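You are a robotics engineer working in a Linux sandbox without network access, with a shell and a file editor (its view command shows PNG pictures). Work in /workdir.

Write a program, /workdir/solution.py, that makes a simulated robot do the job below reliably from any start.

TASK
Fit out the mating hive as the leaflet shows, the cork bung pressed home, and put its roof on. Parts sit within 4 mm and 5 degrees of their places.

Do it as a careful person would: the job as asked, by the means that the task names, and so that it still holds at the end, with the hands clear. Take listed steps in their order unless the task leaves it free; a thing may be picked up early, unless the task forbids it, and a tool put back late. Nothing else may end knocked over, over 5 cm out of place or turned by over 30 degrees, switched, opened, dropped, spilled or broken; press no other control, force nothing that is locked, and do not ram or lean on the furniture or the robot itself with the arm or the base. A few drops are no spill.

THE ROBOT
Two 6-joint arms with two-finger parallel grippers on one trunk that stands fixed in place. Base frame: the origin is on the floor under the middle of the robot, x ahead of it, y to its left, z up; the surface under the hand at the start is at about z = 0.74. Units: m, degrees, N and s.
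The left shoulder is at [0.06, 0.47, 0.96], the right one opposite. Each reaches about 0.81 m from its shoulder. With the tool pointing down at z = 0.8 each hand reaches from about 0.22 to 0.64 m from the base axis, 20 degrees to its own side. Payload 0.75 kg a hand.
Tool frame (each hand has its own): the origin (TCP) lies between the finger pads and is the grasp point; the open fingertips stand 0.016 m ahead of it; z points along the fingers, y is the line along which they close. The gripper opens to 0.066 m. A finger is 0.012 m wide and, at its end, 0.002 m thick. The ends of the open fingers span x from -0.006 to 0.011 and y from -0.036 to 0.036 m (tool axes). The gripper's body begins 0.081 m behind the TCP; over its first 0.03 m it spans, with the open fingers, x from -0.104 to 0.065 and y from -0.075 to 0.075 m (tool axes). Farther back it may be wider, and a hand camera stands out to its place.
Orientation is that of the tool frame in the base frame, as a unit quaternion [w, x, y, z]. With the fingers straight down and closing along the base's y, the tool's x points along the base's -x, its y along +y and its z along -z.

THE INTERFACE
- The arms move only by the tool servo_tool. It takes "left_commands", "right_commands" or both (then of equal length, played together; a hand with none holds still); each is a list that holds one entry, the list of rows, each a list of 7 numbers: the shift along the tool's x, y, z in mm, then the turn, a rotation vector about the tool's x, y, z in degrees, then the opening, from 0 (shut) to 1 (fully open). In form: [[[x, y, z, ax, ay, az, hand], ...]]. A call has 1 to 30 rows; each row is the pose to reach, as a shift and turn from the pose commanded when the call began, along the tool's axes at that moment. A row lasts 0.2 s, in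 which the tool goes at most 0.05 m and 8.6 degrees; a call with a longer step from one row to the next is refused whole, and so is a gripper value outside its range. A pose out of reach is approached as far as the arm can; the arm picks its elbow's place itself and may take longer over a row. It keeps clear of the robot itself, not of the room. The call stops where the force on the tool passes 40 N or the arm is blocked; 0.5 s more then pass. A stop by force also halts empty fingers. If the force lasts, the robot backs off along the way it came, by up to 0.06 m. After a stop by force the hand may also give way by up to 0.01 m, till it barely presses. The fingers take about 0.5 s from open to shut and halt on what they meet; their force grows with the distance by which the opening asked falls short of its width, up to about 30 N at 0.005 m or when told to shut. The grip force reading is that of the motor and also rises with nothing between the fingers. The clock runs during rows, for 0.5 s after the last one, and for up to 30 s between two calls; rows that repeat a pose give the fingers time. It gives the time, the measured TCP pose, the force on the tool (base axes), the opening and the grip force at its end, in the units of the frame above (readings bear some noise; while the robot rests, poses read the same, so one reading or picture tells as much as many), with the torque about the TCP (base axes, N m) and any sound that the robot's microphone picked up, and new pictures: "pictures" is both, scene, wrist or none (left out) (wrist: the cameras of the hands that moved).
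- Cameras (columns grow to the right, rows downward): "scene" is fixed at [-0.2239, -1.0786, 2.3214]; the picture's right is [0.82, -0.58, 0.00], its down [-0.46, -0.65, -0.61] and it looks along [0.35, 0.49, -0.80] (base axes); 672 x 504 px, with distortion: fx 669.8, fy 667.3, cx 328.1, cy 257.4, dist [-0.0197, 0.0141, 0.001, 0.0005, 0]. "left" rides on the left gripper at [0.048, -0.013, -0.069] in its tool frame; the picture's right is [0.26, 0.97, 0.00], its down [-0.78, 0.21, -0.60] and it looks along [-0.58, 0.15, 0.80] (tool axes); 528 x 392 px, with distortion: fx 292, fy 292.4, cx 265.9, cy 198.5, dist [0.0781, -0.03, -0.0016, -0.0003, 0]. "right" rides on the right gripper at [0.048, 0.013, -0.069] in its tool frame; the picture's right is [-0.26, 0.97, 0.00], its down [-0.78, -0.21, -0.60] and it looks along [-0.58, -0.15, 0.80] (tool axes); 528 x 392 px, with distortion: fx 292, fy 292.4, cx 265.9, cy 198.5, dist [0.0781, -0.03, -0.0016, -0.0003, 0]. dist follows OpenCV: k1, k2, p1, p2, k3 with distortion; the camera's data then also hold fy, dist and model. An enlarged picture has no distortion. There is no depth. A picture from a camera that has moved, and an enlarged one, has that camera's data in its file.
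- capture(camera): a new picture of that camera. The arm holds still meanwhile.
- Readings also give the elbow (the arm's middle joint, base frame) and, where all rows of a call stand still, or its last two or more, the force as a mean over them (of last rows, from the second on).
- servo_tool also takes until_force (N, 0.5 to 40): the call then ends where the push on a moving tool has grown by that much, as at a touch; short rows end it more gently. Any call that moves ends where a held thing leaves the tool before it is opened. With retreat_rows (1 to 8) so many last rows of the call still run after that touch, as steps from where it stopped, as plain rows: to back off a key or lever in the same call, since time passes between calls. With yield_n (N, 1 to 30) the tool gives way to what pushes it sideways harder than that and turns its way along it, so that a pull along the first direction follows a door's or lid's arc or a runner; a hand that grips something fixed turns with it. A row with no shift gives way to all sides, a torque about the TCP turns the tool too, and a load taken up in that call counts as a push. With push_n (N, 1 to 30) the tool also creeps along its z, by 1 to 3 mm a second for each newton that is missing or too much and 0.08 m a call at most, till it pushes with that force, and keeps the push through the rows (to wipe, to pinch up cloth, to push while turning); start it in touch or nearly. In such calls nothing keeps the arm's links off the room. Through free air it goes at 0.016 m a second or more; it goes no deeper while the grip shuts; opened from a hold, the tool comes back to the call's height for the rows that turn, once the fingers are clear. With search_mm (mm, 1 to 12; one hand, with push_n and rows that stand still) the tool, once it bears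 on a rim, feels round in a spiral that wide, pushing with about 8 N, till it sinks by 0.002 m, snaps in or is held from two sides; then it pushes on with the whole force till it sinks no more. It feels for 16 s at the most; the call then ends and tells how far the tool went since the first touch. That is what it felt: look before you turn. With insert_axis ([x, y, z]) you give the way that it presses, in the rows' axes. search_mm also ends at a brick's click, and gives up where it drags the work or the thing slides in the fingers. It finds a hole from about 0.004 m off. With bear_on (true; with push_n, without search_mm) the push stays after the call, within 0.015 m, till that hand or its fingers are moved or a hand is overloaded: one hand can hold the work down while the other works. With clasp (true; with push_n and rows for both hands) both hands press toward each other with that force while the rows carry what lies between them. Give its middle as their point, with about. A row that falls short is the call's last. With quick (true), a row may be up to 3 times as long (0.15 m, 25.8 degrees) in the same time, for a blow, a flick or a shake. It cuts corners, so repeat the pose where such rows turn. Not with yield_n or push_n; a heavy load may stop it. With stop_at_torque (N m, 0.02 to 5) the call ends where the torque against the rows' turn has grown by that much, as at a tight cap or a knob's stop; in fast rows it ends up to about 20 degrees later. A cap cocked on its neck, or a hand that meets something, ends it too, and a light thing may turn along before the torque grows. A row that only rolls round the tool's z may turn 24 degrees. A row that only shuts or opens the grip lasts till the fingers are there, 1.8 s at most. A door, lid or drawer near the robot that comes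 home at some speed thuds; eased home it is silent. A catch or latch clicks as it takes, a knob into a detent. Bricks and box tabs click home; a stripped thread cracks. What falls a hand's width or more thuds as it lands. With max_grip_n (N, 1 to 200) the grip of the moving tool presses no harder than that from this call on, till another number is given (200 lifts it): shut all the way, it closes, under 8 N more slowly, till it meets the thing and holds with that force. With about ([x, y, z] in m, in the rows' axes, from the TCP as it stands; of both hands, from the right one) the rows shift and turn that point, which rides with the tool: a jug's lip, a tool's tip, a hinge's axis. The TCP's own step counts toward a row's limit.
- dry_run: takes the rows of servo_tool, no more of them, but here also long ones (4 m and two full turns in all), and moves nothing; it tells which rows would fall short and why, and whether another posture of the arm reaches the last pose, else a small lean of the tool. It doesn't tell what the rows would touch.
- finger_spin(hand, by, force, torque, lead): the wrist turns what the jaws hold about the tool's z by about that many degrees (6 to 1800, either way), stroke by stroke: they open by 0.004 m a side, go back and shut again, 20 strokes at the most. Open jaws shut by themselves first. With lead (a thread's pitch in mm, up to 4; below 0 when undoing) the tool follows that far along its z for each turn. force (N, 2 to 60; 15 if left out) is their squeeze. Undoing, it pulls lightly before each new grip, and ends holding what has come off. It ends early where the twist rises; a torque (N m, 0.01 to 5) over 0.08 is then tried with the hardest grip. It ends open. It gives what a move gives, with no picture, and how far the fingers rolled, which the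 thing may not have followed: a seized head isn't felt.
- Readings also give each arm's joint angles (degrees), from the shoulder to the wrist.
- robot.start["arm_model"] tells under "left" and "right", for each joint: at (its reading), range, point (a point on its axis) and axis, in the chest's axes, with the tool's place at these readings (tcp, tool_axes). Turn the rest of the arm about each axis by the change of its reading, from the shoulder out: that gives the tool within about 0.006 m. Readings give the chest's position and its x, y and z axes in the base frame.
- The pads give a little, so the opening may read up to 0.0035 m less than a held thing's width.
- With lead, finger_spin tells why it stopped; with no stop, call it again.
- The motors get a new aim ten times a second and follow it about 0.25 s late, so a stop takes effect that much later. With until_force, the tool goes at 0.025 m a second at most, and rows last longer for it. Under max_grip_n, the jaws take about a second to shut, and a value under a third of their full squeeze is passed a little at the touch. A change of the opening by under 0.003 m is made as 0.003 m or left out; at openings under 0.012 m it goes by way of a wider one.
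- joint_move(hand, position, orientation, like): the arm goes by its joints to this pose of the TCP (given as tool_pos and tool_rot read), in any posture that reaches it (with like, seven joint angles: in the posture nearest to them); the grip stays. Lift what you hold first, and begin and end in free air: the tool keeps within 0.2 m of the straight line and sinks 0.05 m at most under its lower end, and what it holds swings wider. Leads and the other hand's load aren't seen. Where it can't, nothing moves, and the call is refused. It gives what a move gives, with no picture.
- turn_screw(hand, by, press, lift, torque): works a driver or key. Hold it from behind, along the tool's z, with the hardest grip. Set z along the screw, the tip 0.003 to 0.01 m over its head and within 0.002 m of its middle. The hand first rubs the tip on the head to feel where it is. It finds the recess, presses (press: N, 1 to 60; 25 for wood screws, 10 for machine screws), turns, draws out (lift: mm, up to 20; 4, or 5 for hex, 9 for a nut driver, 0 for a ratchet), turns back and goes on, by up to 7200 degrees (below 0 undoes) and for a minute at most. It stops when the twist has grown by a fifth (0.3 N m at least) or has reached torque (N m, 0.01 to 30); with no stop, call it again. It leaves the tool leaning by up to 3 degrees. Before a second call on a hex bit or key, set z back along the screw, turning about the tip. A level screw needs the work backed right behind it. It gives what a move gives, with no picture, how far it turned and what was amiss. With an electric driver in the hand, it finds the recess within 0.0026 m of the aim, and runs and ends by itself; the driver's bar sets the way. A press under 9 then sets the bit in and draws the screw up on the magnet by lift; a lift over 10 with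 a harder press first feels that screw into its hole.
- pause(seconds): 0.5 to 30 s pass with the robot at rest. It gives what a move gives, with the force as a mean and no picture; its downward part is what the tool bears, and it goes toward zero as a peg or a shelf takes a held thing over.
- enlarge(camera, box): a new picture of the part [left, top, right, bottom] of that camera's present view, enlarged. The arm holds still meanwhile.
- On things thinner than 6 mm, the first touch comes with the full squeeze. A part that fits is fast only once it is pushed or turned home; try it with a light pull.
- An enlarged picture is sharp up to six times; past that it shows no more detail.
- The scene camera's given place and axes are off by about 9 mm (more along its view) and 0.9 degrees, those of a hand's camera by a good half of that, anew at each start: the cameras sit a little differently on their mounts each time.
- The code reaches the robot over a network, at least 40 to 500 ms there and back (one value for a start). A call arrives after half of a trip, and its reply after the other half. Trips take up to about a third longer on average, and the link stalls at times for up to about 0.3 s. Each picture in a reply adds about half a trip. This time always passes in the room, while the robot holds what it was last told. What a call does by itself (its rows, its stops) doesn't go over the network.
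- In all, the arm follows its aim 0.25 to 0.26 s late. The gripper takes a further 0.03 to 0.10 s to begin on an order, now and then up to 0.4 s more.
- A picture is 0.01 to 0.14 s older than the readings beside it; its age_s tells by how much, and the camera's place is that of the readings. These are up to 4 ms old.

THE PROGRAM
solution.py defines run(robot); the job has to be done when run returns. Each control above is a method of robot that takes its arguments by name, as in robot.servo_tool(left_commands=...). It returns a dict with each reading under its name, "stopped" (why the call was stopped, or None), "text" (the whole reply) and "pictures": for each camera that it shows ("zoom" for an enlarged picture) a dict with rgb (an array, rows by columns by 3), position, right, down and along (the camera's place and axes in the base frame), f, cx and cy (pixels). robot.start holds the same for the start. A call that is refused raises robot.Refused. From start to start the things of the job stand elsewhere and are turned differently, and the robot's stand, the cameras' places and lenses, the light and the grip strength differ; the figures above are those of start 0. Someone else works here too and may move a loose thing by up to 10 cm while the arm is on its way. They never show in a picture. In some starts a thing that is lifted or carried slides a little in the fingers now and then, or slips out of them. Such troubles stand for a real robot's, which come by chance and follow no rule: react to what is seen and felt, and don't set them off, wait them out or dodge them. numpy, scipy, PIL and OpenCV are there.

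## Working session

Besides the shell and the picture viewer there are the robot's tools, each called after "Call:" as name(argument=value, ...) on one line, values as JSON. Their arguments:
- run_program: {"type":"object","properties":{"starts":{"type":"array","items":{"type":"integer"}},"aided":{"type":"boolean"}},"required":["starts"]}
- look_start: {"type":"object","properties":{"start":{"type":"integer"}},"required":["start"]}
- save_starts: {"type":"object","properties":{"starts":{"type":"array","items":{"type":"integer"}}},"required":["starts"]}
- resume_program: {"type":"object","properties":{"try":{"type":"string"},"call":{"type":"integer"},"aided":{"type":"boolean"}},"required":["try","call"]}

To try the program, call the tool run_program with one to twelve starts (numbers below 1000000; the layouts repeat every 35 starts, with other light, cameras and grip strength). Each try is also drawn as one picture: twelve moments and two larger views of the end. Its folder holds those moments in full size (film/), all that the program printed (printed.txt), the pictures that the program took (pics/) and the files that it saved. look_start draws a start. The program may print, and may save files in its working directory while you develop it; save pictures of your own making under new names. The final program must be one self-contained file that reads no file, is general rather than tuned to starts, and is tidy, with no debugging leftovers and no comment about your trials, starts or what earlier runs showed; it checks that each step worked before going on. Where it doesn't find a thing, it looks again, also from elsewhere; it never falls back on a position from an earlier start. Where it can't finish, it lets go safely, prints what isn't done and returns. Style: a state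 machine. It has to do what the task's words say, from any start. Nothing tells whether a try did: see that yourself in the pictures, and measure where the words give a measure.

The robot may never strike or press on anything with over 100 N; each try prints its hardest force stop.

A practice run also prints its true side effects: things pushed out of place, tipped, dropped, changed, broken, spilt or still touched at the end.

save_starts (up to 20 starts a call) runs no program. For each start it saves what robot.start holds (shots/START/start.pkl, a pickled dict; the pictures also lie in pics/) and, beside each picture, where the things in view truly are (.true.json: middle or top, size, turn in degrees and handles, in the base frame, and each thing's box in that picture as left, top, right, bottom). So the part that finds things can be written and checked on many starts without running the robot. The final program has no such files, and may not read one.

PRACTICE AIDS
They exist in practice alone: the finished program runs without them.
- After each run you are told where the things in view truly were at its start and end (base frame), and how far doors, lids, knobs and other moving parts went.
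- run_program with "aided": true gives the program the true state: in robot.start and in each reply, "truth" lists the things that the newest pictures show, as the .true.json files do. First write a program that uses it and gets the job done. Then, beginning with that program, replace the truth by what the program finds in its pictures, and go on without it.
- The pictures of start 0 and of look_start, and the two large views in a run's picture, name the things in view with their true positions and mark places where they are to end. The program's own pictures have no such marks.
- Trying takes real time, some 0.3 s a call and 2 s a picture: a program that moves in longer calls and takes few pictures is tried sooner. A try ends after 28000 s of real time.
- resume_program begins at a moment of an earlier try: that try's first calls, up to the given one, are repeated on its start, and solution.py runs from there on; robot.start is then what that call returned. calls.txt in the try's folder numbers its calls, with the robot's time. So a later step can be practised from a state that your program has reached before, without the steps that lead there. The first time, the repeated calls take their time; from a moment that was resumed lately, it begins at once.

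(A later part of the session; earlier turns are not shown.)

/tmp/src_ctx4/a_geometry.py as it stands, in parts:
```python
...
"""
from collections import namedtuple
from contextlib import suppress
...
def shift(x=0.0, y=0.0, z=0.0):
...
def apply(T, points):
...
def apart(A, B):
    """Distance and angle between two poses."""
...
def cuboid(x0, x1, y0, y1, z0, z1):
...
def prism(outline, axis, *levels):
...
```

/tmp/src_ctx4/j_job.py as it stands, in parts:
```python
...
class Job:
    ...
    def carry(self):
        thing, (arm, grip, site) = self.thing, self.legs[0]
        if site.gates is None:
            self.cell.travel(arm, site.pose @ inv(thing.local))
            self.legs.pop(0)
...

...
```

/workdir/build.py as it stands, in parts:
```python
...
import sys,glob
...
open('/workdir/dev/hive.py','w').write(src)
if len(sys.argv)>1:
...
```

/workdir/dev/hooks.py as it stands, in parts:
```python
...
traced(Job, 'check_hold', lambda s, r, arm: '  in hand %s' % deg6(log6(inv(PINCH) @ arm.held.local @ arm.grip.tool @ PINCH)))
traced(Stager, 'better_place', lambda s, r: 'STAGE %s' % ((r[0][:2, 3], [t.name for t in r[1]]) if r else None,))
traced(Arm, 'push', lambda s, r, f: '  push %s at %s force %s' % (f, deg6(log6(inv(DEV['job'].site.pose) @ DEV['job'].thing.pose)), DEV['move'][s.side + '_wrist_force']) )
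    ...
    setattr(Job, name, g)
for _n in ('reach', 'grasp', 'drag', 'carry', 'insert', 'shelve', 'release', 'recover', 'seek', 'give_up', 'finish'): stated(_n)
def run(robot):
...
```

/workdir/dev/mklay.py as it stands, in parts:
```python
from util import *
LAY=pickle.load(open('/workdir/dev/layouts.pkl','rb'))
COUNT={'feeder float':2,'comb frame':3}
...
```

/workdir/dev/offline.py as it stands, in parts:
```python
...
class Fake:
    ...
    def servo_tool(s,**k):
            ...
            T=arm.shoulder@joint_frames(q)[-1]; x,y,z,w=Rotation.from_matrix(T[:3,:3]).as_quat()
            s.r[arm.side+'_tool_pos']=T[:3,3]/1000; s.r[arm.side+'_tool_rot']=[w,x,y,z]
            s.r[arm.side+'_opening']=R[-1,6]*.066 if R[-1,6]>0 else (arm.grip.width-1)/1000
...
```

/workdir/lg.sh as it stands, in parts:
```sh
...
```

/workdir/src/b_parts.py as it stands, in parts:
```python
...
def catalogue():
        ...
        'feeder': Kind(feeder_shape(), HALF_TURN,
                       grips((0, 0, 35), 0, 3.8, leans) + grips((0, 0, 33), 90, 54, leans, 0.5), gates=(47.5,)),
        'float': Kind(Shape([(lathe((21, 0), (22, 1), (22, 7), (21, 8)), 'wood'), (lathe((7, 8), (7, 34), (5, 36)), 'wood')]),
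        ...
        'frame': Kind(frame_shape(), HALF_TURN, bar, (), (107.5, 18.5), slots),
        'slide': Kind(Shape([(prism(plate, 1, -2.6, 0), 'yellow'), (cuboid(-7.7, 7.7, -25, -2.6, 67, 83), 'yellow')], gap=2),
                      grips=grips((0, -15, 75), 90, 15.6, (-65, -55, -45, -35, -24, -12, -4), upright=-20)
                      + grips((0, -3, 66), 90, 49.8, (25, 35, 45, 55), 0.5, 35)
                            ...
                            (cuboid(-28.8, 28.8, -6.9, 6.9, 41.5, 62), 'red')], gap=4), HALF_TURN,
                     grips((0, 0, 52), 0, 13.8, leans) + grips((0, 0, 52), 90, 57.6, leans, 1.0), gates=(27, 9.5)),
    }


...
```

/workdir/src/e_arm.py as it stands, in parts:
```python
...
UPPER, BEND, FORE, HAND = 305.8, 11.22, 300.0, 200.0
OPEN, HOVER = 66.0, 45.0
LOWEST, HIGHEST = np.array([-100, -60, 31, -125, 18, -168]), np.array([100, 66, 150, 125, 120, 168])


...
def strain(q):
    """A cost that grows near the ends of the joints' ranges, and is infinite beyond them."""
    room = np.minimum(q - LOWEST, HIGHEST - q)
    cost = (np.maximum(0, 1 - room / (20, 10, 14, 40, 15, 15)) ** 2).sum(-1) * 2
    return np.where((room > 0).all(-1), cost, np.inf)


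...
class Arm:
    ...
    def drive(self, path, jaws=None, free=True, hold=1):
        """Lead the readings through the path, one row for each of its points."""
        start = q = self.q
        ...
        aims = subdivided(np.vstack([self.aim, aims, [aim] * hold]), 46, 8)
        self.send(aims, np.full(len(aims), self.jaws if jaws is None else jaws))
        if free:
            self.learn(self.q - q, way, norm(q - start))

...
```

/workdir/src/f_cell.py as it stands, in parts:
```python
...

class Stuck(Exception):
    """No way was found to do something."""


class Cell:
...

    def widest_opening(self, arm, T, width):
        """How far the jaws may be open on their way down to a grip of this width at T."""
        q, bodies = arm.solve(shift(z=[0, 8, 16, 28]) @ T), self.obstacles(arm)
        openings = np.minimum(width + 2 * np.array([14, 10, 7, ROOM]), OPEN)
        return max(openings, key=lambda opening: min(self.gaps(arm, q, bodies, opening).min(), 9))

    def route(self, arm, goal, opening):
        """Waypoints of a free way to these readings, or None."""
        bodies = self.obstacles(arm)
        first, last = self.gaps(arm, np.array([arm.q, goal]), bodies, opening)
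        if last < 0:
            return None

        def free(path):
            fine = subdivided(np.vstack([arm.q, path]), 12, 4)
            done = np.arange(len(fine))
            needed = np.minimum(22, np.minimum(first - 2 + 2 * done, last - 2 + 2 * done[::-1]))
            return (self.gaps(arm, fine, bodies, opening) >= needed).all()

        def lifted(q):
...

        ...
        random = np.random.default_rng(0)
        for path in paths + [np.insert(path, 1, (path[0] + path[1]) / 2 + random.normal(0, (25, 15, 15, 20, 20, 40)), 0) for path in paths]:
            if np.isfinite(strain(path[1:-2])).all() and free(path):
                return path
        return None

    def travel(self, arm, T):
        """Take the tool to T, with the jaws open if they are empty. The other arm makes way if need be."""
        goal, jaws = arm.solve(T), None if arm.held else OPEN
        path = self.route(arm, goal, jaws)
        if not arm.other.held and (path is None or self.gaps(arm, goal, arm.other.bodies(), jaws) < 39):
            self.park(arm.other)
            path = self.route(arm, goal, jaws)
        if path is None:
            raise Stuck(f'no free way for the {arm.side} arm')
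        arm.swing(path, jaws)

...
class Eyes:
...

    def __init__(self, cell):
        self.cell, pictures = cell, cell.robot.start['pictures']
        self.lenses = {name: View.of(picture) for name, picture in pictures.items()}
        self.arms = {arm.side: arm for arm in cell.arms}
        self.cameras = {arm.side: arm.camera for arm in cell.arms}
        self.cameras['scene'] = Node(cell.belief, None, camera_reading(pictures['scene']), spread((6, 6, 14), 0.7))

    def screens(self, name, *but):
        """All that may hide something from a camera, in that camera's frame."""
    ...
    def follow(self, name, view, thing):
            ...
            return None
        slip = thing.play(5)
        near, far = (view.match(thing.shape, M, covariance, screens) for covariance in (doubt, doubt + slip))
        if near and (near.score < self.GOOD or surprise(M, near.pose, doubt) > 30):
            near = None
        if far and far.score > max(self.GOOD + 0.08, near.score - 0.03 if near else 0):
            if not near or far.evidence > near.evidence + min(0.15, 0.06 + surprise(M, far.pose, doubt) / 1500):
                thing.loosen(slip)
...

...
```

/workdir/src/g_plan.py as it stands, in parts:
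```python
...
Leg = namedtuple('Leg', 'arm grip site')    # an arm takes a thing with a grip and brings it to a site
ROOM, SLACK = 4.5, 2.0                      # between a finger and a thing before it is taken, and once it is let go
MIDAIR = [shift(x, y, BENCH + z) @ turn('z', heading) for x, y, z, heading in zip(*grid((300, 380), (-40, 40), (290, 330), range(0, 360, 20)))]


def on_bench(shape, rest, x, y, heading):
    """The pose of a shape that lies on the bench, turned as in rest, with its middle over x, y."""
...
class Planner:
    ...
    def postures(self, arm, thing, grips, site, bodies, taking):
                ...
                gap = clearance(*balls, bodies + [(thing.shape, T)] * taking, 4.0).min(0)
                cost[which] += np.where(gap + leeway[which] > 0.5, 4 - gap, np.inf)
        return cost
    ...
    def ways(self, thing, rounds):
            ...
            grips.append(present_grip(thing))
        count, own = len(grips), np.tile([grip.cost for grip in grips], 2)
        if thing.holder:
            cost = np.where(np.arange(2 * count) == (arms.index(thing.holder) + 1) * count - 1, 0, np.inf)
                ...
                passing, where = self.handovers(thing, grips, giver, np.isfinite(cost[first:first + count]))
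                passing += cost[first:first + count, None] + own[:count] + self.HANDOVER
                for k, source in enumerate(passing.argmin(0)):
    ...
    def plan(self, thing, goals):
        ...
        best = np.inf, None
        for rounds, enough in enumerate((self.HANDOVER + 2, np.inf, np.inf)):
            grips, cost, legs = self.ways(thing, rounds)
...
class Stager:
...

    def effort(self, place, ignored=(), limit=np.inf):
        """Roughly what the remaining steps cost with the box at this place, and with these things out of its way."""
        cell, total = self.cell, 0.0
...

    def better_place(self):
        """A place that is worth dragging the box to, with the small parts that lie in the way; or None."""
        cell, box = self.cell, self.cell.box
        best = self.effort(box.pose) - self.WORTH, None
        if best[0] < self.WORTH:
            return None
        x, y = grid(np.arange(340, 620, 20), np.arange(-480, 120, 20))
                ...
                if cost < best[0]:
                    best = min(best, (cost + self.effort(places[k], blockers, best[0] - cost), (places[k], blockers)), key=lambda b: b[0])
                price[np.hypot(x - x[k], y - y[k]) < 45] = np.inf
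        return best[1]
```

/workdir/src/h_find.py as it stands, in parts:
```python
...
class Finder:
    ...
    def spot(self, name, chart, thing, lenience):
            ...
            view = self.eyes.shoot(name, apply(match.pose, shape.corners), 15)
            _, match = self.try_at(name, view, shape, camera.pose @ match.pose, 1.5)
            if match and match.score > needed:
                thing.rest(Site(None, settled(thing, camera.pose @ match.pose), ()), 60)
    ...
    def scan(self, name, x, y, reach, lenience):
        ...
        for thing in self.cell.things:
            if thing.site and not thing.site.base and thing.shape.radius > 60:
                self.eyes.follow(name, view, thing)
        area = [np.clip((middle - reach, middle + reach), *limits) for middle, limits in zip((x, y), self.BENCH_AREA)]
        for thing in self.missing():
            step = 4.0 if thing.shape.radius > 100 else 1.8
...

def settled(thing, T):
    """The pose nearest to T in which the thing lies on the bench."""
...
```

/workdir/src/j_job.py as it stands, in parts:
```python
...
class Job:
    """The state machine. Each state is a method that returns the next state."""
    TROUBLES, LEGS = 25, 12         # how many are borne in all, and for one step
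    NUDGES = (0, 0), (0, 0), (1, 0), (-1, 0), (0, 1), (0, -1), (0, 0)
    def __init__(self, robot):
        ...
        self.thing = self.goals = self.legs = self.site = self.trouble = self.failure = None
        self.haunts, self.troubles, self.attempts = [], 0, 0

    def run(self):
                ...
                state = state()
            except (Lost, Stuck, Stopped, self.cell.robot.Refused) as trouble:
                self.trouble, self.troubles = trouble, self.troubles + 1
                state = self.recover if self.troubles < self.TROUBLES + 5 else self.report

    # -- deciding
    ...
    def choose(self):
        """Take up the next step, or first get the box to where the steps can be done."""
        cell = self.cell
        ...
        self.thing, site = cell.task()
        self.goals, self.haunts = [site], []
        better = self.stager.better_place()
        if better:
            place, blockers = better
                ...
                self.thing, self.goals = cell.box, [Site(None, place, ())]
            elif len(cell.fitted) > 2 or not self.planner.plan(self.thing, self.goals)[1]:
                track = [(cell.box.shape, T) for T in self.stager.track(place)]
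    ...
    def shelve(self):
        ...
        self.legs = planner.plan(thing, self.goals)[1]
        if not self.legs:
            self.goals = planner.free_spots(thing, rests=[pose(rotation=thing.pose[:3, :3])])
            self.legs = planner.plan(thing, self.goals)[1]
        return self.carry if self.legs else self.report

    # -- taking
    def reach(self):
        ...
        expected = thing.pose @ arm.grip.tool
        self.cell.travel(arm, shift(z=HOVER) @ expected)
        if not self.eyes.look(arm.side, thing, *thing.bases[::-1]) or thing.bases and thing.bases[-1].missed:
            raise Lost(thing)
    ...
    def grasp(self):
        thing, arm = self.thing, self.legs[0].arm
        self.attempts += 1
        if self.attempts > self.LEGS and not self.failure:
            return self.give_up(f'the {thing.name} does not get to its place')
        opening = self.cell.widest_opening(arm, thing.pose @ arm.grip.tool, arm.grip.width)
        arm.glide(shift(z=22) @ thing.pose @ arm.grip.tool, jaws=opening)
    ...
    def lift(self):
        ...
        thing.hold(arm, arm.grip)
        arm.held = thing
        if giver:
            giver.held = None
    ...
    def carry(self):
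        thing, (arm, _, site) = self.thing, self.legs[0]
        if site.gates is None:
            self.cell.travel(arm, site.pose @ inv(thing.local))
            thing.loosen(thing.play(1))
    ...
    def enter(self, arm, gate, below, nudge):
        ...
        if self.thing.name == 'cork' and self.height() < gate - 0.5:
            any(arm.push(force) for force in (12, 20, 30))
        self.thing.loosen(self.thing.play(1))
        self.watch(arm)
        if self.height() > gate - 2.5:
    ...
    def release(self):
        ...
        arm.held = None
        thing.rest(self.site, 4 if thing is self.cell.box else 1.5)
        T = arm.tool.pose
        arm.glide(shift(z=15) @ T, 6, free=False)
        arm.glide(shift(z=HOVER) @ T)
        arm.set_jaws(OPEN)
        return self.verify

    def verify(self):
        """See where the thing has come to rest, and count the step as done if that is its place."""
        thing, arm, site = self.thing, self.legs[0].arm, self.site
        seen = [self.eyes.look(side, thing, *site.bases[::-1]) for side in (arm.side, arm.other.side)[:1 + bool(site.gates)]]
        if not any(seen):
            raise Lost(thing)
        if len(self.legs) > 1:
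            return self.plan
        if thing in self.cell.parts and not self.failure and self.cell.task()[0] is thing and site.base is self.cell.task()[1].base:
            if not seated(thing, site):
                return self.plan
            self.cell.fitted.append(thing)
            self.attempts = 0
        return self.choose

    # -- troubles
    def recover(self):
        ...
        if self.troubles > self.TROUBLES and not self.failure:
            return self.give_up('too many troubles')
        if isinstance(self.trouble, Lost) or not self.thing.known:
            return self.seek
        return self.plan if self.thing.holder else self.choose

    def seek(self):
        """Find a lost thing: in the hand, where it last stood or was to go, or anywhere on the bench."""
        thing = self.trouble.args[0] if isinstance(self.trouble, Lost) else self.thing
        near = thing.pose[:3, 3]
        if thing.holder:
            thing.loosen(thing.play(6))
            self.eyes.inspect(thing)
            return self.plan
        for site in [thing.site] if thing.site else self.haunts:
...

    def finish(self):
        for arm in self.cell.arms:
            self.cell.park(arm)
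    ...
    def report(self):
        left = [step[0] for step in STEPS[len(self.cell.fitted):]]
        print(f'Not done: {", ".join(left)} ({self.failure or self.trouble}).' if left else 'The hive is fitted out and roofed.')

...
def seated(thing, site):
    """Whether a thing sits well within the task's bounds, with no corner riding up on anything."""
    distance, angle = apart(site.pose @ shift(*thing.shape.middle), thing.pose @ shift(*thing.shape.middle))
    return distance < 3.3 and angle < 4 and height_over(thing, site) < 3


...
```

```bash
cd /workdir; cp -r src /tmp/src_015; cat dev/ed.py; python3 - <<'EOF'
import sys; sys.path.insert(0,'/workdir/dev'); from ed import sub
sub('a_geometry.py', "from collections import namedtuple", "from collections import Counter, namedtuple")
sub('b_parts.py',
"grips((0, 0, 35), 0, 3.8, leans) + grips((0, 0, 33), 90, 54, leans, 0.5), gates=(47.5,)),",
"grips((0, 0, 35), 0, 3.8, leans + (-55, 55)) + grips((0, 0, 33), 90, 54, leans + (-55, 55), 0.5), gates=(47.5,)),",
"(cuboid(-7.7, 7.7, -25, -2.6, 67, 83), 'yellow')], gap=2),",
"(cuboid(-7.7, 7.7, -25, -2.6, 67, 83), 'yellow')],\n                            [(prism([(-15, 4), (15, 4), (15, 22), (-15, 22)], 1, -2.6), FRONT)], 2),",
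"grips((0, 0, 52), 0, 13.8, leans)", "grips((0, 0, 52), 0, 16.5, leans)")
sub('e_arm.py',
'''    """A cost that grows near the ends of the joints' ranges, and is infinite beyond them."""
    room = np.minimum(q - LOWEST, HIGHEST - q)
    cost = (np.maximum(0, 1 - room / (20, 10, 14, 40, 15, 15)) ** 2).sum(-1) * 2
    return np.where((room > 0).all(-1), cost, np.inf)
''','''    """A cost that grows near the ends of the joints' ranges."""
    room = np.minimum(q - LOWEST, HIGHEST - q)
    return 2 * (np.maximum(0, 1 - room / (20, 10, 14, 40, 15, 15)) ** 2).sum(-1) + reserve((-room / (9, 3, 6, 9, 4, 4)).max(-1))


def reserve(share):
    """The cost of drawing on this share of a safety margin: so high that any other way is preferred."""
    return np.where(share <= 0, 0, np.where(share < 1, 25 + 20 * share, np.inf))
''',
"""        self.send(aims, np.full(len(aims), self.jaws if jaws is None else jaws))
""","""        jaws = self.jaws if jaws is None else jaws
        self.send(aims, np.where(2 * np.arange(1, len(aims) + 1) < len(aims), min(jaws, self.jaws), jaws))
""",
'''        """Lead the readings through the path, one row for each of its points."""''',
'''        """Lead the readings through the path, one row for each of its points. The jaws narrow early and widen late."""''')
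sub('f_cell.py',
'''    def widest_opening(self, arm, T, width):
        """How far the jaws may be open on their way down to a grip of this width at T."""
        q, bodies = arm.solve(shift(z=[0, 8, 16, 28]) @ T), self.obstacles(arm)
        openings = np.minimum(width + 2 * np.array([14, 10, 7, ROOM]), OPEN)
''','''    def widest_opening(self, arm, T, width, most=OPEN):
        """How far the jaws may be open at T and just over it, for a grip of this width."""
        q, bodies = arm.solve(shift(z=[0, 8, 16, 28]) @ T), self.obstacles(arm)
        openings = np.minimum(width + 2 * np.array([OPEN, 14, 10, 7, ROOM]), min(most, OPEN))
''',
'''        if last < 0:
            return None

        def free(path):
            fine = subdivided(np.vstack([arm.q, path]), 12, 4)
            done = np.arange(len(fine))
            needed = np.minimum(22, np.minimum(first - 2 + 2 * done, last - 2 + 2 * done[::-1]))
            return (self.gaps(arm, fine, bodies, opening) >= needed).all()
''','''        if last < -GRAZE - 1:
            return None

        def free(path, room):
            fine = subdivided(np.vstack([arm.q, path]), 12, 4)
            gain = room / 11 * np.arange(len(fine))
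            needed = np.minimum(room, np.minimum(first + gain, last + gain[::-1]) - 2)
            return (self.gaps(arm, fine, bodies, opening) >= needed).all()
''',
'''        for path in paths + [np.insert(path, 1, (path[0] + path[1]) / 2 + random.normal(0, (25, 15, 15, 20, 20, 40)), 0) for path in paths]:
            if np.isfinite(strain(path[1:-2])).all() and free(path):
                return path
        return None

    def travel(self, arm, T):
        """Take the tool to T, with the jaws open if they are empty. The other arm makes way if need be."""
        goal, jaws = arm.solve(T), None if arm.held else OPEN
''','''        paths += [np.insert(path, 1, (path[0] + path[1]) / 2 + random.normal(0, (25, 15, 15, 20, 20, 40)), 0) for path in paths]
        return next((path for room in rooms for path in paths if np.isfinite(strain(path[1:-2])).all() and free(path, room)), None)

    def travel(self, arm, T, opening=OPEN):
        """Take the tool to T, with the jaws open if they are empty. The other arm makes way if need be."""
        goal, jaws = arm.solve(T), None if arm.held else opening
''',
'''    def route(self, arm, goal, opening):
        """Waypoints of a free way to these readings, or None."""''',
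'''    def route(self, arm, goal, opening, rooms=(22, 9)):
        """Waypoints of a way to these readings with one of these rooms all round, or None."""''',
'''        path = self.route(arm, goal, jaws)
        if not arm.other.held and (path is None or self.gaps(arm, goal, arm.other.bodies(), jaws) < 39):
            self.park(arm.other)
            path = self.route(arm, goal, jaws)
        if path is None:
''','''        path = self.route(arm, goal, jaws, (22,))
        if path is None or not arm.other.held and self.gaps(arm, goal, arm.other.bodies(), jaws) < 39:
            if not arm.other.held:
                self.park(arm.other)
            path = self.route(arm, goal, jaws)
        if path is None:
''',
'''class Stuck(Exception):''','''ROOM, SLACK = 4.5, 2.0      # between a finger and a thing before it is taken, and once it is let go
GRAZE = 2.5                 # by which the balls round a hand may cut into a body before the hand itself does


class Stuck(Exception):''',
'''        slip = thing.play(5)
        near, far = (view.match(thing.shape, M, covariance, screens) for covariance in (doubt, doubt + slip))
        if near and (near.score < self.GOOD or surprise(M, near.pose, doubt) > 30):
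            near = None
        if far and far.score > max(self.GOOD + 0.08, near.score - 0.03 if near else 0):
''','''        slip, good = thing.play(5), self.GOOD + np.interp(np.sqrt(np.trace(doubt[:3, :3])), (4, 12), (0, 0.08))
        near, far = (view.match(thing.shape, M, covariance, screens) for covariance in (doubt, doubt + slip))
        if near and (near.score < good or surprise(M, near.pose, doubt) > 30):
            near = None
        if far and far.score > max(self.GOOD + 0.08, near.score - 0.03 if near else 0):
''')
sub('g_plan.py',
"ROOM, SLACK = 4.5, 2.0                      # between a finger and a thing before it is taken, and once it is let go\n","",
'''    def __init__(self, cell):
        self.cell = cell

''','''    def __init__(self, cell):
        self.cell, self.tried = cell, Counter()

    def shun(self, leg):
        """Make an arm and grip dearer, so that what has to be done again is done another way."""
        self.tried[leg.arm, leg.grip.tool.tobytes()] += 3

''',
"cost[which] += np.where(gap + leeway[which] > 0.5, 4 - gap, np.inf)",
"cost[which] += 4 - gap + reserve((0.5 - gap - leeway[which]) / (0.5 + GRAZE))",
"count, own = len(grips), np.tile([grip.cost for grip in grips], 2)\n        if thing.holder:",
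"count, own = len(grips), np.array([grip.cost + self.tried[arm, grip.tool.tobytes()] for arm in arms for grip in grips])\n        if thing.holder:",
"passing += cost[first:first + count, None] + own[:count] + self.HANDOVER",
"passing += cost[first:first + count, None] + own[count - first:2 * count - first] + self.HANDOVER",
"enumerate((self.HANDOVER + 2, np.inf, np.inf))","enumerate((self.HANDOVER + 2, 40, np.inf))",
'''        cell, box = self.cell, self.cell.box
        best = ''','''        cell, box = self.cell, self.cell.box
        if np.isinf(self.planner.table(box, box.kind.grips, box.whereabouts).min()):
            return None
        best = ''')
sub('h_find.py',
'''            _, match = self.try_at(name, view, shape, camera.pose @ match.pose, 1.5)
''','''            tries = [(camera.pose @ match.pose, 1.5)] + [(T, 3) for T in lookalikes(thing, camera.pose @ match.pose)]
            _, match = max((self.try_at(name, view, shape, *each) for each in tries), key=lambda t: t[0])
''',
'''            if thing.site and not thing.site.base and thing.shape.radius > 60:
                self.eyes.follow(name, view, thing)
''','''            if thing.site and not thing.site.base and thing.shape.radius > 60:
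                if view.shows(apply(thing.seen_from(self.eyes.cameras[name])[0], thing.shape.probes)).mean() > 0.55:
                    self.eyes.follow(name, view, thing)
''',
'''def settled(thing, T):''','''def lookalikes(thing, T):
    """The other ways in which a flat thing may lie at the same spot: on its other face, or end for end."""
    if len(thing.kind.rests) == 1 or len(thing.kind.symmetry) > 1:
        return []
    (x, y, _), heading = apply(T, thing.shape.middle)[0], np.degrees(np.arctan2(T[1, 0], T[0, 0]))
    poses = [on_bench(thing.shape, rest, x, y, heading + flip) for rest in thing.kind.rests + thing.kind.falls for flip in (0, 180)]
    return [other for other in poses if apart(other, T)[1] > 12]


def settled(thing, T):''')
EOF
grep -n "isfinite\|isinf" src/*.py | cut -c1-170
```

```text
def sub(f,*pairs):
    s=open('/workdir/src/'+f).read()
    for a,b in zip(pairs[::2],pairs[1::2]):
        assert s.count(a)==1,(f,a,s.count(a)); s=s.replace(a,b)
    open('/workdir/src/'+f,'w').write(s)
src/f_cell.py:82:            return [via for k, via in enumerate(tries) if k == 0 or np.isfinite(strain(via))]
src/f_cell.py:88:        return next((path for room in rooms for path in paths if np.isfinite(strain(path[1:-2])).all() and free(path, room)), None)
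src/f_cell.py:207:        if np.isinf(cost.min()):
src/f_cell.py:236:        keep = np.argsort(cost)[:min(350, np.isfinite(cost).sum())]
src/g_plan.py:43:            which = np.isfinite(cost) & (widths == width)
src/g_plan.py:89:        for k in np.flatnonzero(givable & np.isfinite(giving).any(0)):
src/g_plan.py:121:                passing, where = self.handovers(thing, grips, giver, np.isfinite(cost[first:first + count]))
src/g_plan.py:163:            indirect = taking.min() + leaving.min() + Planner.REGRASP * (1 + 2 / max(np.isfinite(leaving).sum(), 1))
src/g_plan.py:164:            if np.isfinite(indirect) and cell.fitted == fitted and thing not in ignored:
src/g_plan.py:190:        return cost.min(), [Leg(self.cell.arms[arm], grips[k], site)] if np.isfinite(cost.min()) else None
src/g_plan.py:195:        if np.isinf(self.planner.table(box, box.kind.grips, box.whereabouts).min()):
src/g_plan.py:212:            movable = small and np.isfinite(self.planner.table(thing, thing.kind.grips, thing.whereabouts).min())
src/g_plan.py:216:            if np.isfinite(price[k]) and (tried < 8 or best[0] > self.HOPELESS - self.WORTH):
src/j_job.py:152:        if np.isinf(cost.min()):
```

```bash
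cd /workdir; python3 - <<'EOF'
import sys; sys.path.insert(0,'/workdir/dev'); from ed import sub
sub('e_arm.py', "np.where(share < 1, 25 + 20 * share, np.inf)", "np.where(share < 1, DEAR * (1 + 2 * share), np.inf)",
"OPEN, HOVER = 66.0, 45.0\n", "OPEN, HOVER = 66.0, 45.0\nDEAR = 25.0         # the least cost of a posture that draws on a safety margin\n")
sub('g_plan.py', "max(np.isfinite(leaving).sum(), 1)", "max((leaving < DEAR).sum(), 1)",
"movable = small and np.isfinite(self.planner.table(thing, thing.kind.grips, thing.whereabouts).min())",
"movable = small and self.planner.table(thing, thing.kind.grips, thing.whereabouts).min() < DEAR",
"enumerate((self.HANDOVER + 2, 40, np.inf))","enumerate((self.HANDOVER + 2, 2 * DEAR, np.inf))")
sub('j_job.py',
'''        self.haunts, self.troubles, self.attempts = [], 0, 0
''','''        self.haunts, self.troubles, self.attempts, self.pressed = [], 0, 0, False
''',
'''            except (Lost, Stuck, Stopped, self.cell.robot.Refused) as trouble:
                self.trouble, self.troubles = trouble, self.troubles + 1
                state = self.recover if self.troubles < self.TROUBLES + 5 else self.report
''','''            except (Lost, Stuck, Stopped, ValueError, self.cell.robot.Refused) as trouble:
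                self.trouble, self.troubles = trouble, self.troubles + 1
                state = self.recover if self.troubles < self.TROUBLES + 5 else self.let_go
''',
'''        """Take up the next step, or first get the box to where the steps can be done."""''',
'''        """Tick off a step that is done and take up the next, or first get the box to where the steps can be done."""''',
'''        self.goals, self.haunts = [site], []
''','''        if seated(self.thing, site) and (self.pressed or self.thing.name != 'cork'):
            cell.fitted.append(self.thing)
            self.planner.tried.clear()
            self.attempts = 0
            return self.choose
        self.goals, self.haunts = [site], []
''',
'''        return self.carry if self.legs else self.report
''','''        return self.carry if self.legs else self.let_go
''',
'''        self.cell.travel(arm, shift(z=HOVER) @ expected)
''','''        hover = shift(z=HOVER) @ expected
        self.cell.travel(arm, hover, self.cell.widest_opening(arm, hover, grip.width))
''',
'''        self.attempts += 1
''','''        self.planner.shun(self.legs[0])
        self.attempts += 1
''',
"self.cell.widest_opening(arm, thing.pose @ arm.grip.tool, arm.grip.width)","self.cell.widest_opening(arm, thing.pose @ arm.grip.tool, arm.grip.width, arm.grip.width + 28)",
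'''        arm.held = thing
        if giver:''','''        arm.held, self.pressed = thing, False
        if giver:''',
'''            any(arm.push(force) for force in (12, 20, 30))
''','''            any(arm.push(force) for force in (12, 20, 30))
            self.pressed = True
''',
'''        thing.rest(self.site, 4 if thing is self.cell.box else 1.5)
''','''        thing.rest(self.site, 4 if thing is self.cell.box else 2.5)
''',
'''        arm.set_jaws(OPEN)
        return self.verify''','''        arm.set_jaws(self.cell.widest_opening(arm, arm.tool.pose, arm.grip.width))
        return self.verify''',
'''        """See where the thing has come to rest, and count the step as done if that is its place."""''',
'''        """See where the thing has come to rest."""''',
'''        if not any(seen):
            raise Lost(thing)
        if len(self.legs) > 1:
            return self.plan
        if thing in self.cell.parts and not self.failure and self.cell.task()[0] is thing and site.base is self.cell.task()[1].base:
            if not seated(thing, site):
                return self.plan
            self.cell.fitted.append(thing)
            self.attempts = 0
        return self.choose
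''','''        if not any(seen) and not self.eyes.inspect(thing):
            raise Lost(thing)
        return self.plan if len(self.legs) > 1 else self.choose
''',
'''            return self.give_up('too many troubles')
''','''            return self.give_up('too many troubles')
        if not self.thing:
            return self.survey
        if self.legs:
            self.planner.shun(self.legs[0])
''',
'''        near = thing.pose[:3, 3]
        if thing.holder:
''','''        near = thing.pose[:3, 3]
        for arm in self.cell.arms:
            arm.base.loosen(spread(2, 0.2))
        if thing.holder:
''',
'''    def finish(self):
''','''    def let_go(self):
        """The last resort: lower what is held onto whatever is under it, and open the hand."""
        for arm in self.cell.arms:
            if arm.held:
                ways = shift(z=-np.arange(0, 500, 2.0)) @ arm.tool.pose
                q = arm.solve(ways)
                free = np.isfinite(strain(q)) & (self.cell.gaps(arm, q, self.cell.obstacles(arm)) > 0)
                with suppress(Stopped, self.cell.robot.Refused):
                    arm.glide(ways[free.argmin()], 8, free=False)
                with suppress(Stopped, self.cell.robot.Refused):
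                    arm.set_jaws(arm.grip.width + 2 * ROOM)
                    arm.glide(shift(z=HOVER) @ arm.tool.pose, 8, free=False)
        return self.report

    def finish(self):
''',
'''    """Whether a thing sits well within the task's bounds, with no corner riding up on anything."""
    distance, angle = apart(site.pose @ shift(*thing.shape.middle), thing.pose @ shift(*thing.shape.middle))
    return distance < 3.3 and angle < 4 and height_over(thing, site) < 3
''','''    """Whether a thing sits at the site well within the task's bounds, with no corner riding up on anything."""
    site = min((site._replace(local=site.local @ S) for S in thing.kind.symmetry), key=lambda site: apart(site.pose, thing.pose)[1])
    distance, angle = apart(site.pose @ shift(*thing.shape.middle), thing.pose @ shift(*thing.shape.middle))
    if len(thing.kind.symmetry) > 2:
        angle = np.degrees(norm(site.pose[:3, 2] - thing.pose[:3, 2]))
    return thing.parent is site.base and distance < 3.3 and angle < 4 and height_over(thing, site) < 3
''')
EOF
sed -n 1,60p dev/t_find3.py
```

```text
from util import *
R=[r for k in sys.argv[1:] for r in pickle.load(open('/tmp/rec%s.pkl'%k,'rb'))]
for n in sorted({r[1] for r in R}):
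    t=[r for r in R if r[1]==n and r[3]<=30 and r[2]]
    if t: print(n,len(t),'score',np.percentile([r[4] for r in t],[0,20,50]),{k:np.percentile([r[5][k] for r in t],[0,20,50]) for k in t[0][5]})
F=[r for r in R if r[3]>30][:40]
if F: mont([r[6] for r in F],'/workdir/pics/a.png',8,['%d %s%s %.2f %s'%(r[0],r[1][:2],'Z'*r[2],r[4],' '.join('%.1f'%v for v in r[5].values())) for r in F])
```

```bash
cd /workdir; python3 - <<'EOF'
import sys; sys.path.insert(0,'/workdir/dev'); from ed import sub
sub('j_job.py', "TROUBLES, LEGS = 25, 12 ", "TROUBLES, LEGS = 25, 16 ",
'''        return self.carry if self.legs else self.let_go
''','''        if not self.legs:
            self.failure = self.failure or f'no place to put the {thing.name} down'
        return self.carry if self.legs else self.let_go
''',
"({self.failure or self.trouble})", "({self.failure})")
s=open('dev/hooks.py').read().replace("'give_up', 'finish')","'give_up', 'finish', 'let_go')"); open('dev/hooks.py','w').write(s)
EOF
python3 build.py dev/truth.py dev/hooks.py dev/aided.py; cd dev; export OMP_NUM_THREADS=1 OPENBLAS_NUM_THREADS=1; (python3 offline.py 0 1 2 3 4 5 6 7 8 9 > /tmp/o1.txt 2>&1 &  python3 offline.py 10 11 12 13 14 15 16 17 18 19 > /tmp/o2.txt 2>&1; wait); cat /tmp/o1.txt /tmp/o2.txt | paste - - - | cut -c1-200
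```

```text
solution.py 2155 lines
Still running in the background as job /tmp/bash_jobs.1000/33184719c216 (pid 6806).
```

```bash
cat /tmp/o1.txt /tmp/o2.txt | paste - - - | cut -c1-200
```

```text
(no output)
```

```bash
ls -la --time-style=full-iso /tmp/off/ | grep "13:"; ps aux | grep offline | head
```

```text
drwxr-xr-x 2 agent agent  4096 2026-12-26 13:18:23.362217436 +0000 .
-rw-r--r-- 1 agent agent 15904 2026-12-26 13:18:23.362217436 +0000 log.pkl
-rw-r--r-- 1 agent agent 24970 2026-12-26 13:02:58.163580120 +0000 log0.txt
-rw-r--r-- 1 agent agent 23189 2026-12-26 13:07:10.994316699 +0000 log1.txt
-rw-r--r-- 1 agent agent 20251 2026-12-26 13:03:05.884890210 +0000 log10.txt
-rw-r--r-- 1 agent agent 21880 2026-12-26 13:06:06.579765016 +0000 log11.txt
-rw-r--r-- 1 agent agent 19699 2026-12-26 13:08:17.215158065 +0000 log12.txt
-rw-r--r-- 1 agent agent 29426 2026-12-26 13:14:29.231262707 +0000 log13.txt
-rw-r--r-- 1 agent agent 18904 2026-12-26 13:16:01.732691148 +0000 log14.txt
-rw-r--r-- 1 agent agent 21695 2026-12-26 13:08:37.524632206 +0000 log2.txt
-rw-r--r-- 1 agent agent 17390 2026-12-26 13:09:19.418262937 +0000 log3.txt
-rw-r--r-- 1 agent agent 26184 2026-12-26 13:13:59.069420898 +0000 log4.txt
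-rw-r--r-- 1 agent agent 20777 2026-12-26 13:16:44.083898970 +0000 log5.txt
-rw-r--r-- 1 agent agent 19208 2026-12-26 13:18:23.361265428 +0000 log6.txt
agent     7163  0.0  0.0   4320  2656 ?        S    13:18   0:00 grep offline
```

```bash
cd /tmp/off; cat > /workdir/dev/osum.py <<'EOF'
import sys,re
for n in sys.argv[1:]:
    L=open(f'/tmp/off/log{n}.txt').read().splitlines(); out=[]; last=None; cpu=sum(float(x) for l in L if 'STAGE' in l for x in re.findall(r'\((\d+\.\d)s\)',l))
    for l in L:
        m=re.search(r'PLAN (\w+)[a-z ]* (\S+) (.*?)( \(\S+s\))? *$',l)
        if m: last='%s %s %s'%(m[1][:4],m[2].split('.')[0],m[3].replace('>box','').replace('>feeder','').replace('>crown board','').strip())
        if '== reach' in l and last: out.append(last); last=None
        if '== drag' in l: out.append('DRAG')
        if re.search('== (recover|give_up|shelve|let_go)|Traceback',l): out.append('!!'+l[12:70])
    print(n,'stager %.0fs'%cpu,' | '.join(out))
EOF
python3 /workdir/dev/osum.py 0 1 2 3 4 5 6 10 11 12 13 14
```

```text
0 stager 197s feed 0 R0 | floa 0 R12 | floa 0 R12 | DRAG | floa 0 R12 | excl 3 R24 | fram 7 L0>stand R35 | fram 1 R35 | fram 7 L0>stand R35 | fram 1 R35 | fram 10 L0>stand R35 | fram 4 R35 | slid 8 R35>block R12 | slid 2 R12 | crow 7 L0>stand R24 | crow 1 R24 | cork 6 R24 | cage 15 R100>(390,-626) R35 | cage 3 R35 | roof 0 R0
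1 stager 203s feed 0 R0 | floa 0 R0 | floa 0 R0 | slid 0 R35>(390,-616) | excl 11 L35>air R24 | DRAG | excl 11 L35>air R24 | fram 9 L35>air R35 | fram 9 L24>air R35 | fram 14 L35>air R24 | slid 7 R35>block R12 | slid 1 R12 | crow 8 L12>stand R35 | crow 2 R35 | cork 1 R24 | cage 0 R0 | roof 1 R12
2 stager 36s feed 0 R0 | floa 0 R0 | floa 0 R0 | excl 2 R24 | fram 2 R35 | fram 8 L24>stand R24 | fram 0 R24 | fram 11 L24>stand R24 | fram 4 R24 | slid 17 R90>(430,-336) R35>block R12 | slid 6 R35>block R12 | slid 0 R12 | crow 7 L12>stand R24 | crow 1 R24 | cork 0 R0 | cage 0 R12 | roof 0 R12
3 stager 13s feed 0 R12 | floa 0 R0 | floa 0 R12 | excl 11 L35>air R24 | fram 2 L45 | fram 1 L24 | fram 3 L12 | slid 3 R24 | crow 9 L0>stand L35 | crow 3 L35 | cork 0 R12 | cage 5 R45 | roof 1 R35
4 stager 211s floa 0 R0>(410,-620) | floa 0 R0>(330,-740) | slid 0 R70>(430,-696) | cage 0 R0>(430,-540) | feed 15 R35>(370,-60) R0 | DRAG | feed 15 R35>(350,-40) R0 | feed 0 R0 | floa 0 R0 | floa 0 R0 | excl 11 L35>air R24 | fram 9 L35>air R35 | fram 9 L35>air R35 | fram 13 L35>air R24 | slid 7 R35>block R12 | slid 1 R12 | crow 9 L0>stand R45 | crow 3 R45 | cork 3 R35 | cage 0 R0 | roof 0 R0
5 stager 109s feed 0 R0 | floa 0 R0 | floa 0 R12 | excl 5 R35 | fram 9 L35>air R35 | fram 9 L35>air R35 | fram 13 L35>air R24 | slid 7 R45>block R4 | slid 0 R4 | crow 10 L12>stand R35 | crow 2 R35 | cork 4 R12 | cage 0 R0 | roof 0 R0
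6 stager 45s feed 0 R0 | floa 0 R0 | floa 0 R24 | excl 3 R35 | fram 2 R45 | fram 9 L35>air R35 | fram 13 L35>air R24 | slid 7 R45>block R4 | slid 0 R4 | crow 9 L12>stand R35 | crow 2 R35 | cork 0 R0 | cage 0 R0 | roof 0 R0
10 stager 202s feed 129 R55 | floa 82 R45 | floa 65 R55 | cork 0 R0>(430,-560) | excl 11 L35>air R24 | DRAG | excl 5 L35 | fram 2 L35 | fram 2 L24 | fram 4 L24 | slid 9 R35>block R4 | slid 2 R4 | crow 2 L35 | cork 0 R12 | cage 0 R12 | roof 0 R0
11 stager 132s feed 55 R55 | floa 111 R45 | floa 64 R55 | cork 0 R0>(430,-560) | cage 0 R0>(390,-660) | excl 11 L35>air R24 | DRAG | excl 5 L45 | fram 2 L35 | fram 1 L35 | fram 4 L24 | slid 14 R70>(410,-276) R35>block R12 | slid 7 R35>block R12 | slid 1 R12 | crow 2 L35 | cork 1 R24 | cage 0 R0 | roof 0 R12
12 stager 83s feed 0 R24 | floa 1 R24 | floa 0 R12 | excl 11 L35>air R24 | fram 9 L35>air R35 | fram 2 L35 | fram 4 L24 | slid 7 R70>air L35 | crow 4 L45 | cork 1 R24 | cage 3 R35 | roof 2 R35
13 stager 279s feed 7 R0>(350,-20) L35 | feed 1 L35 | floa 9 R0>(330,-20) L35 | floa 3 L35 | floa 6 R0>(330,-20) L24 | floa 0 L24 | slid 0 R70>(410,-576) | excl 5 L45 | DRAG | excl 11 L35>air R24 | fram 10 L24>air R35 | !!== recover frame Stuck('no free way for the left arm') | fram 8 L24>air R35 | fram 11 L24>air R35 | !!== recover frame Stuck('no free way for the left arm') | fram 9 L24>air R35 | fram 19 L0>stand L35>air R24 | fram 13 L35>air R24 | slid 8 R35>block R4 | slid 1 R4 | crow 11 L12>(470,20) R24 | crow 4 R24 | cork 1 R12 | cage 0 R12 | roof 0 R0
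14 stager 57s feed 3 R35 | floa 53 R35 | floa 0 R24 | DRAG | floa 0 R12 | excl 6 L45 | fram 2 L45 | fram 1 L35 | fram 4 L24 | slid 9 R25>block R12 | slid 1 R12 | crow 9 L12>stand R35 | crow 2 R35 | cork 0 R0 | cage 0 R0 | roof 0 R0
```

```bash
cd /workdir; kill -- -$(cat /tmp/bash_jobs.1000/33184719c216/pid); python3 dev/osum.py 7 15 2>/dev/null; python3 - <<'EOF'
import sys; sys.path.insert(0,'/workdir/dev'); from ed import sub
sub('g_plan.py',
'''    def effort(self, place, ignored=(), limit=np.inf):
        """Roughly what the remaining steps cost with the box at this place, and with these things out of its way."""''',
'''    def effort(self, place, urgent, ignored=(), limit=np.inf):
        """Roughly what the remaining steps cost with the box at this place, and with these things out of its way.

        If the next step is urgent, that is hard to do as things stand, it is planned in full."""''',
"if np.isfinite(indirect) and cell.fitted == fitted and thing not in ignored:", "if urgent and np.isfinite(indirect) and cell.fitted == fitted and thing not in ignored:",
"    def better_place(self):", "    def better_place(self, urgent):",
"best = self.effort(box.pose) - self.WORTH, None", "best = self.effort(box.pose, urgent) - self.WORTH, None",
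'''                    best = min(best, (cost + self.effort(places[k], blockers, best[0] - cost), (places[k], blockers)), key=lambda b: b[0])
''','''                    cost += self.effort(places[k], urgent, blockers, best[0] - cost)
                    best = min(best, (cost, (places[k], blockers)), key=lambda b: b[0])
''')
sub('j_job.py',
'''        better = self.stager.better_place()
''','''        urgent = self.planner.plan(self.thing, self.goals)[0] >= DEAR
        better = self.stager.better_place(urgent)
''',
"elif len(cell.fitted) > 2 or not self.planner.plan(self.thing, self.goals)[1]:", "elif urgent or len(cell.fitted) > 2:")
s=open('dev/hooks.py').read().replace("traced(Stager, 'better_place', lambda s, r: ","traced(Stager, 'better_place', lambda s, r, u: "); open('dev/hooks.py','w').write(s)
EOF
grep -n -B12 "no free way" /tmp/off/log13.txt | head -40 | cut -c1-150
```

```text
275- 330  523.5 PLAN frame 10.4 L24>air R35>box (4.7s)
276- 330  523.5 STAGE None (6.9s)
277- 330  523.5 PLAN frame 10.4 L24>air R35>box (5.2s)
278- 330  523.5 == reach frame 
279- 331  527.4     swing left off [ 0.3  0.5 -0.4  0.1 -0.   0.2] 
280- 331  527.4 == grasp frame 
281- 338  535.5     settle left miss 2.9 
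282- 343  541.6     settle left miss 3.0 
283- 344  542.5     jaws left 0 -> 14.8 force 0.0 
284- 346  546.9   in hand [-0.  0.  0.  0.  0.  0.] 
285- 346  546.9 == carry frame 
286- 348  553.9     swing right off [-0.4  0.2 -0.2  0.1  0.1 -0.3] 
287: 348  553.9 == recover frame Stuck('no free way for the left arm')
--
318- 387  625.2 PLAN frame 11.0 L24>air R35>box (4.8s)
319- 387  625.2 STAGE None (6.7s)
320- 387  625.2 PLAN frame 11.0 L24>air R35>box (6.8s)
321- 387  625.2 == reach frame 
322- 388  629.7     swing left off [ 0.2  0.5 -0.5  0.1 -0.   0.2] 
323- 388  629.7 == grasp frame 
324- 395  637.8     settle left miss 2.9 
325- 400  643.9     settle left miss 3.0 
326- 401  644.8     jaws left 0 -> 14.8 force 0.0 
327- 403  649.2   in hand [-0.  0.  0.  0.  0.  0.] 
328- 403  649.2 == carry frame 
329- 405  656.2     swing right off [-0.4  0.2 -0.2  0.1  0.1 -0.3] 
330: 405  656.2 == recover frame Stuck('no free way for the left arm')
```

```bash
cd /workdir; sed -i "s|s.r\[arm.side+'_tool_pos'\]=T\[:3,3\]/1000|s.r[arm.side+'_tool_pos']=(T[:3,3]-arm.bias)/1000|" dev/offline.py; python3 build.py; grep "STAGE (" /tmp/off/log13.txt | tail -1; cd dev; cat > /tmp/x.py <<'EOF'
import sys; sys.path.insert(0,'/workdir/dev')
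from plot import *
import re
cell=make(13); P=Planner(cell); S=Stager(cell,P)
xy=[float(v) for v in re.findall(r'STAGE \(array\(\[(.*?)\]',open('/tmp/off/log13.txt').read())[-1].split(',')]
cell.box.local[:2,3]=xy
sl=[t for t in cell.things if t.name=='slide'][0]; sl.local[:2,3]=(410,-576)
for i in range(4): t,site=cell.task(); t.rest(site,1); cell.fitted.append(t)
for i in range(3):
  t,site=cell.task(); c,legs=P.plan(t,[site]); print(c,show(legs), legs[0].site.pose[:3,3])
  for arm,grip,_ in legs:
    for S_ in t.kind.symmetry:
      q=arm.solve(legs[0].site.pose@S_@grip.tool)
      balls=arm.balls(q,16)
      gaps={n:clearance(*balls,b,30.).min() for n,b in [('room%d'%i,[r]) for i,r in enumerate(cell.room)]+[(x.name,[(x.shape,x.pose)]) for x in cell.things if x.known and x is not t]}
      print(arm.side,q.round(),strain(q),{n:round(float(v),1) for n,v in gaps.items() if v<25})
  t.rest(site,1); cell.fitted.append(t)
EOF
python3 /tmp/x.py; cd ..; ./lg.sh 015_start71 255 275
```

```text
 248  373.7 STAGE (array([ 420., -200.]), []) (60.4s)
10.388170611435498 L24>air R35>box [ 300.  -40. 1030.]
left [ -59.   21.   69.  -13.   70. -146.] 0.0 {}
left [-69.  58.  11.  12. 133.  27.] inf {'room1': -14.9}
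right [ 67.  58.  11. -21. 142. -35.] inf {'room1': -16.0}
right [ 49.   3.  98.  27.  54. 128.] 0.0 {}
11.027255849284131 L24>air R35>box [ 300.  -40. 1030.]
left [ -59.   21.   69.  -13.   70. -146.] 0.0 {}
left [-69.  58.  11.  12. 133.  27.] inf {'room1': -14.9}
right [ 67.  58.  11. -21. 142. -35.] inf {'room1': -16.0}
right [ 49.   3.  98.  27.  54. 128.] 0.0 {}
19.84400739139043 L0>stand L35>air R24>box [341.35 165.52 863.15]
left [-47.  20. 100.   0.  60. -27.] 0.0 {}
left [-47.  19. 102.  -0.  59. 153.] 0.0 {}
left [-61.   6. 132.  58.  26.  89.] 0.4146374126838603 {'room1': 8.5, 'stand': 7.1}
left [-40.  48.  58. -12. 107. -20.] 0.025155724759858777 {'stand': 7.1}
right [ 75.  71.  11. -24.  99. -88.] inf {'room1': -61.0}
right [ 57.  71.  11.  24. 102.  81.] inf {'room1': -18.6}
 265  756.7   in hand [-0.5 -0.1  0.6  0.  -0.3  0.1] 
 266  762.2 == recover frame Stuck('no free way for the left arm')
 266  762.2 PLAN frame 7.0 L35>air R35>box (6.7s)
 269  782.0   in hand [-0.7 -0.1  0.8 -0.1 -0.5 -0.2] 
```

```bash
cd /workdir; python3 - <<'EOF'
import sys; sys.path.insert(0,'/workdir/dev'); from ed import sub
sub('j_job.py',
"        thing, (arm, _, site) = self.thing, self.legs[0]\n        if site.gates is None:\n            self.cell.travel(arm, site.pose @ inv(thing.local))",
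"        thing, (arm, grip, site) = self.thing, self.legs[0]\n        if site.gates is None:\n            self.cell.travel(arm, site.pose @ grip.tool)")
EOF
python3 build.py dev/truth.py dev/hooks.py dev/aided.py; cd dev; export OMP_NUM_THREADS=1 OPENBLAS_NUM_THREADS=1; (python3 offline.py 10 14 7 8 9 4 > /tmp/o1.txt 2>&1 &  python3 offline.py 11 15 16 17 18 19 13 > /tmp/o2.txt 2>&1; wait); cat /tmp/o1.txt /tmp/o2.txt | paste - - - | cut -c1-200; python3 osum.py 10 14 7 8 9 4 11 15 16 17 18 19 13
```

```text
solution.py 2159 lines
Still running in the background as job /tmp/bash_jobs.1000/52159d31a533 (pid 7246).
```

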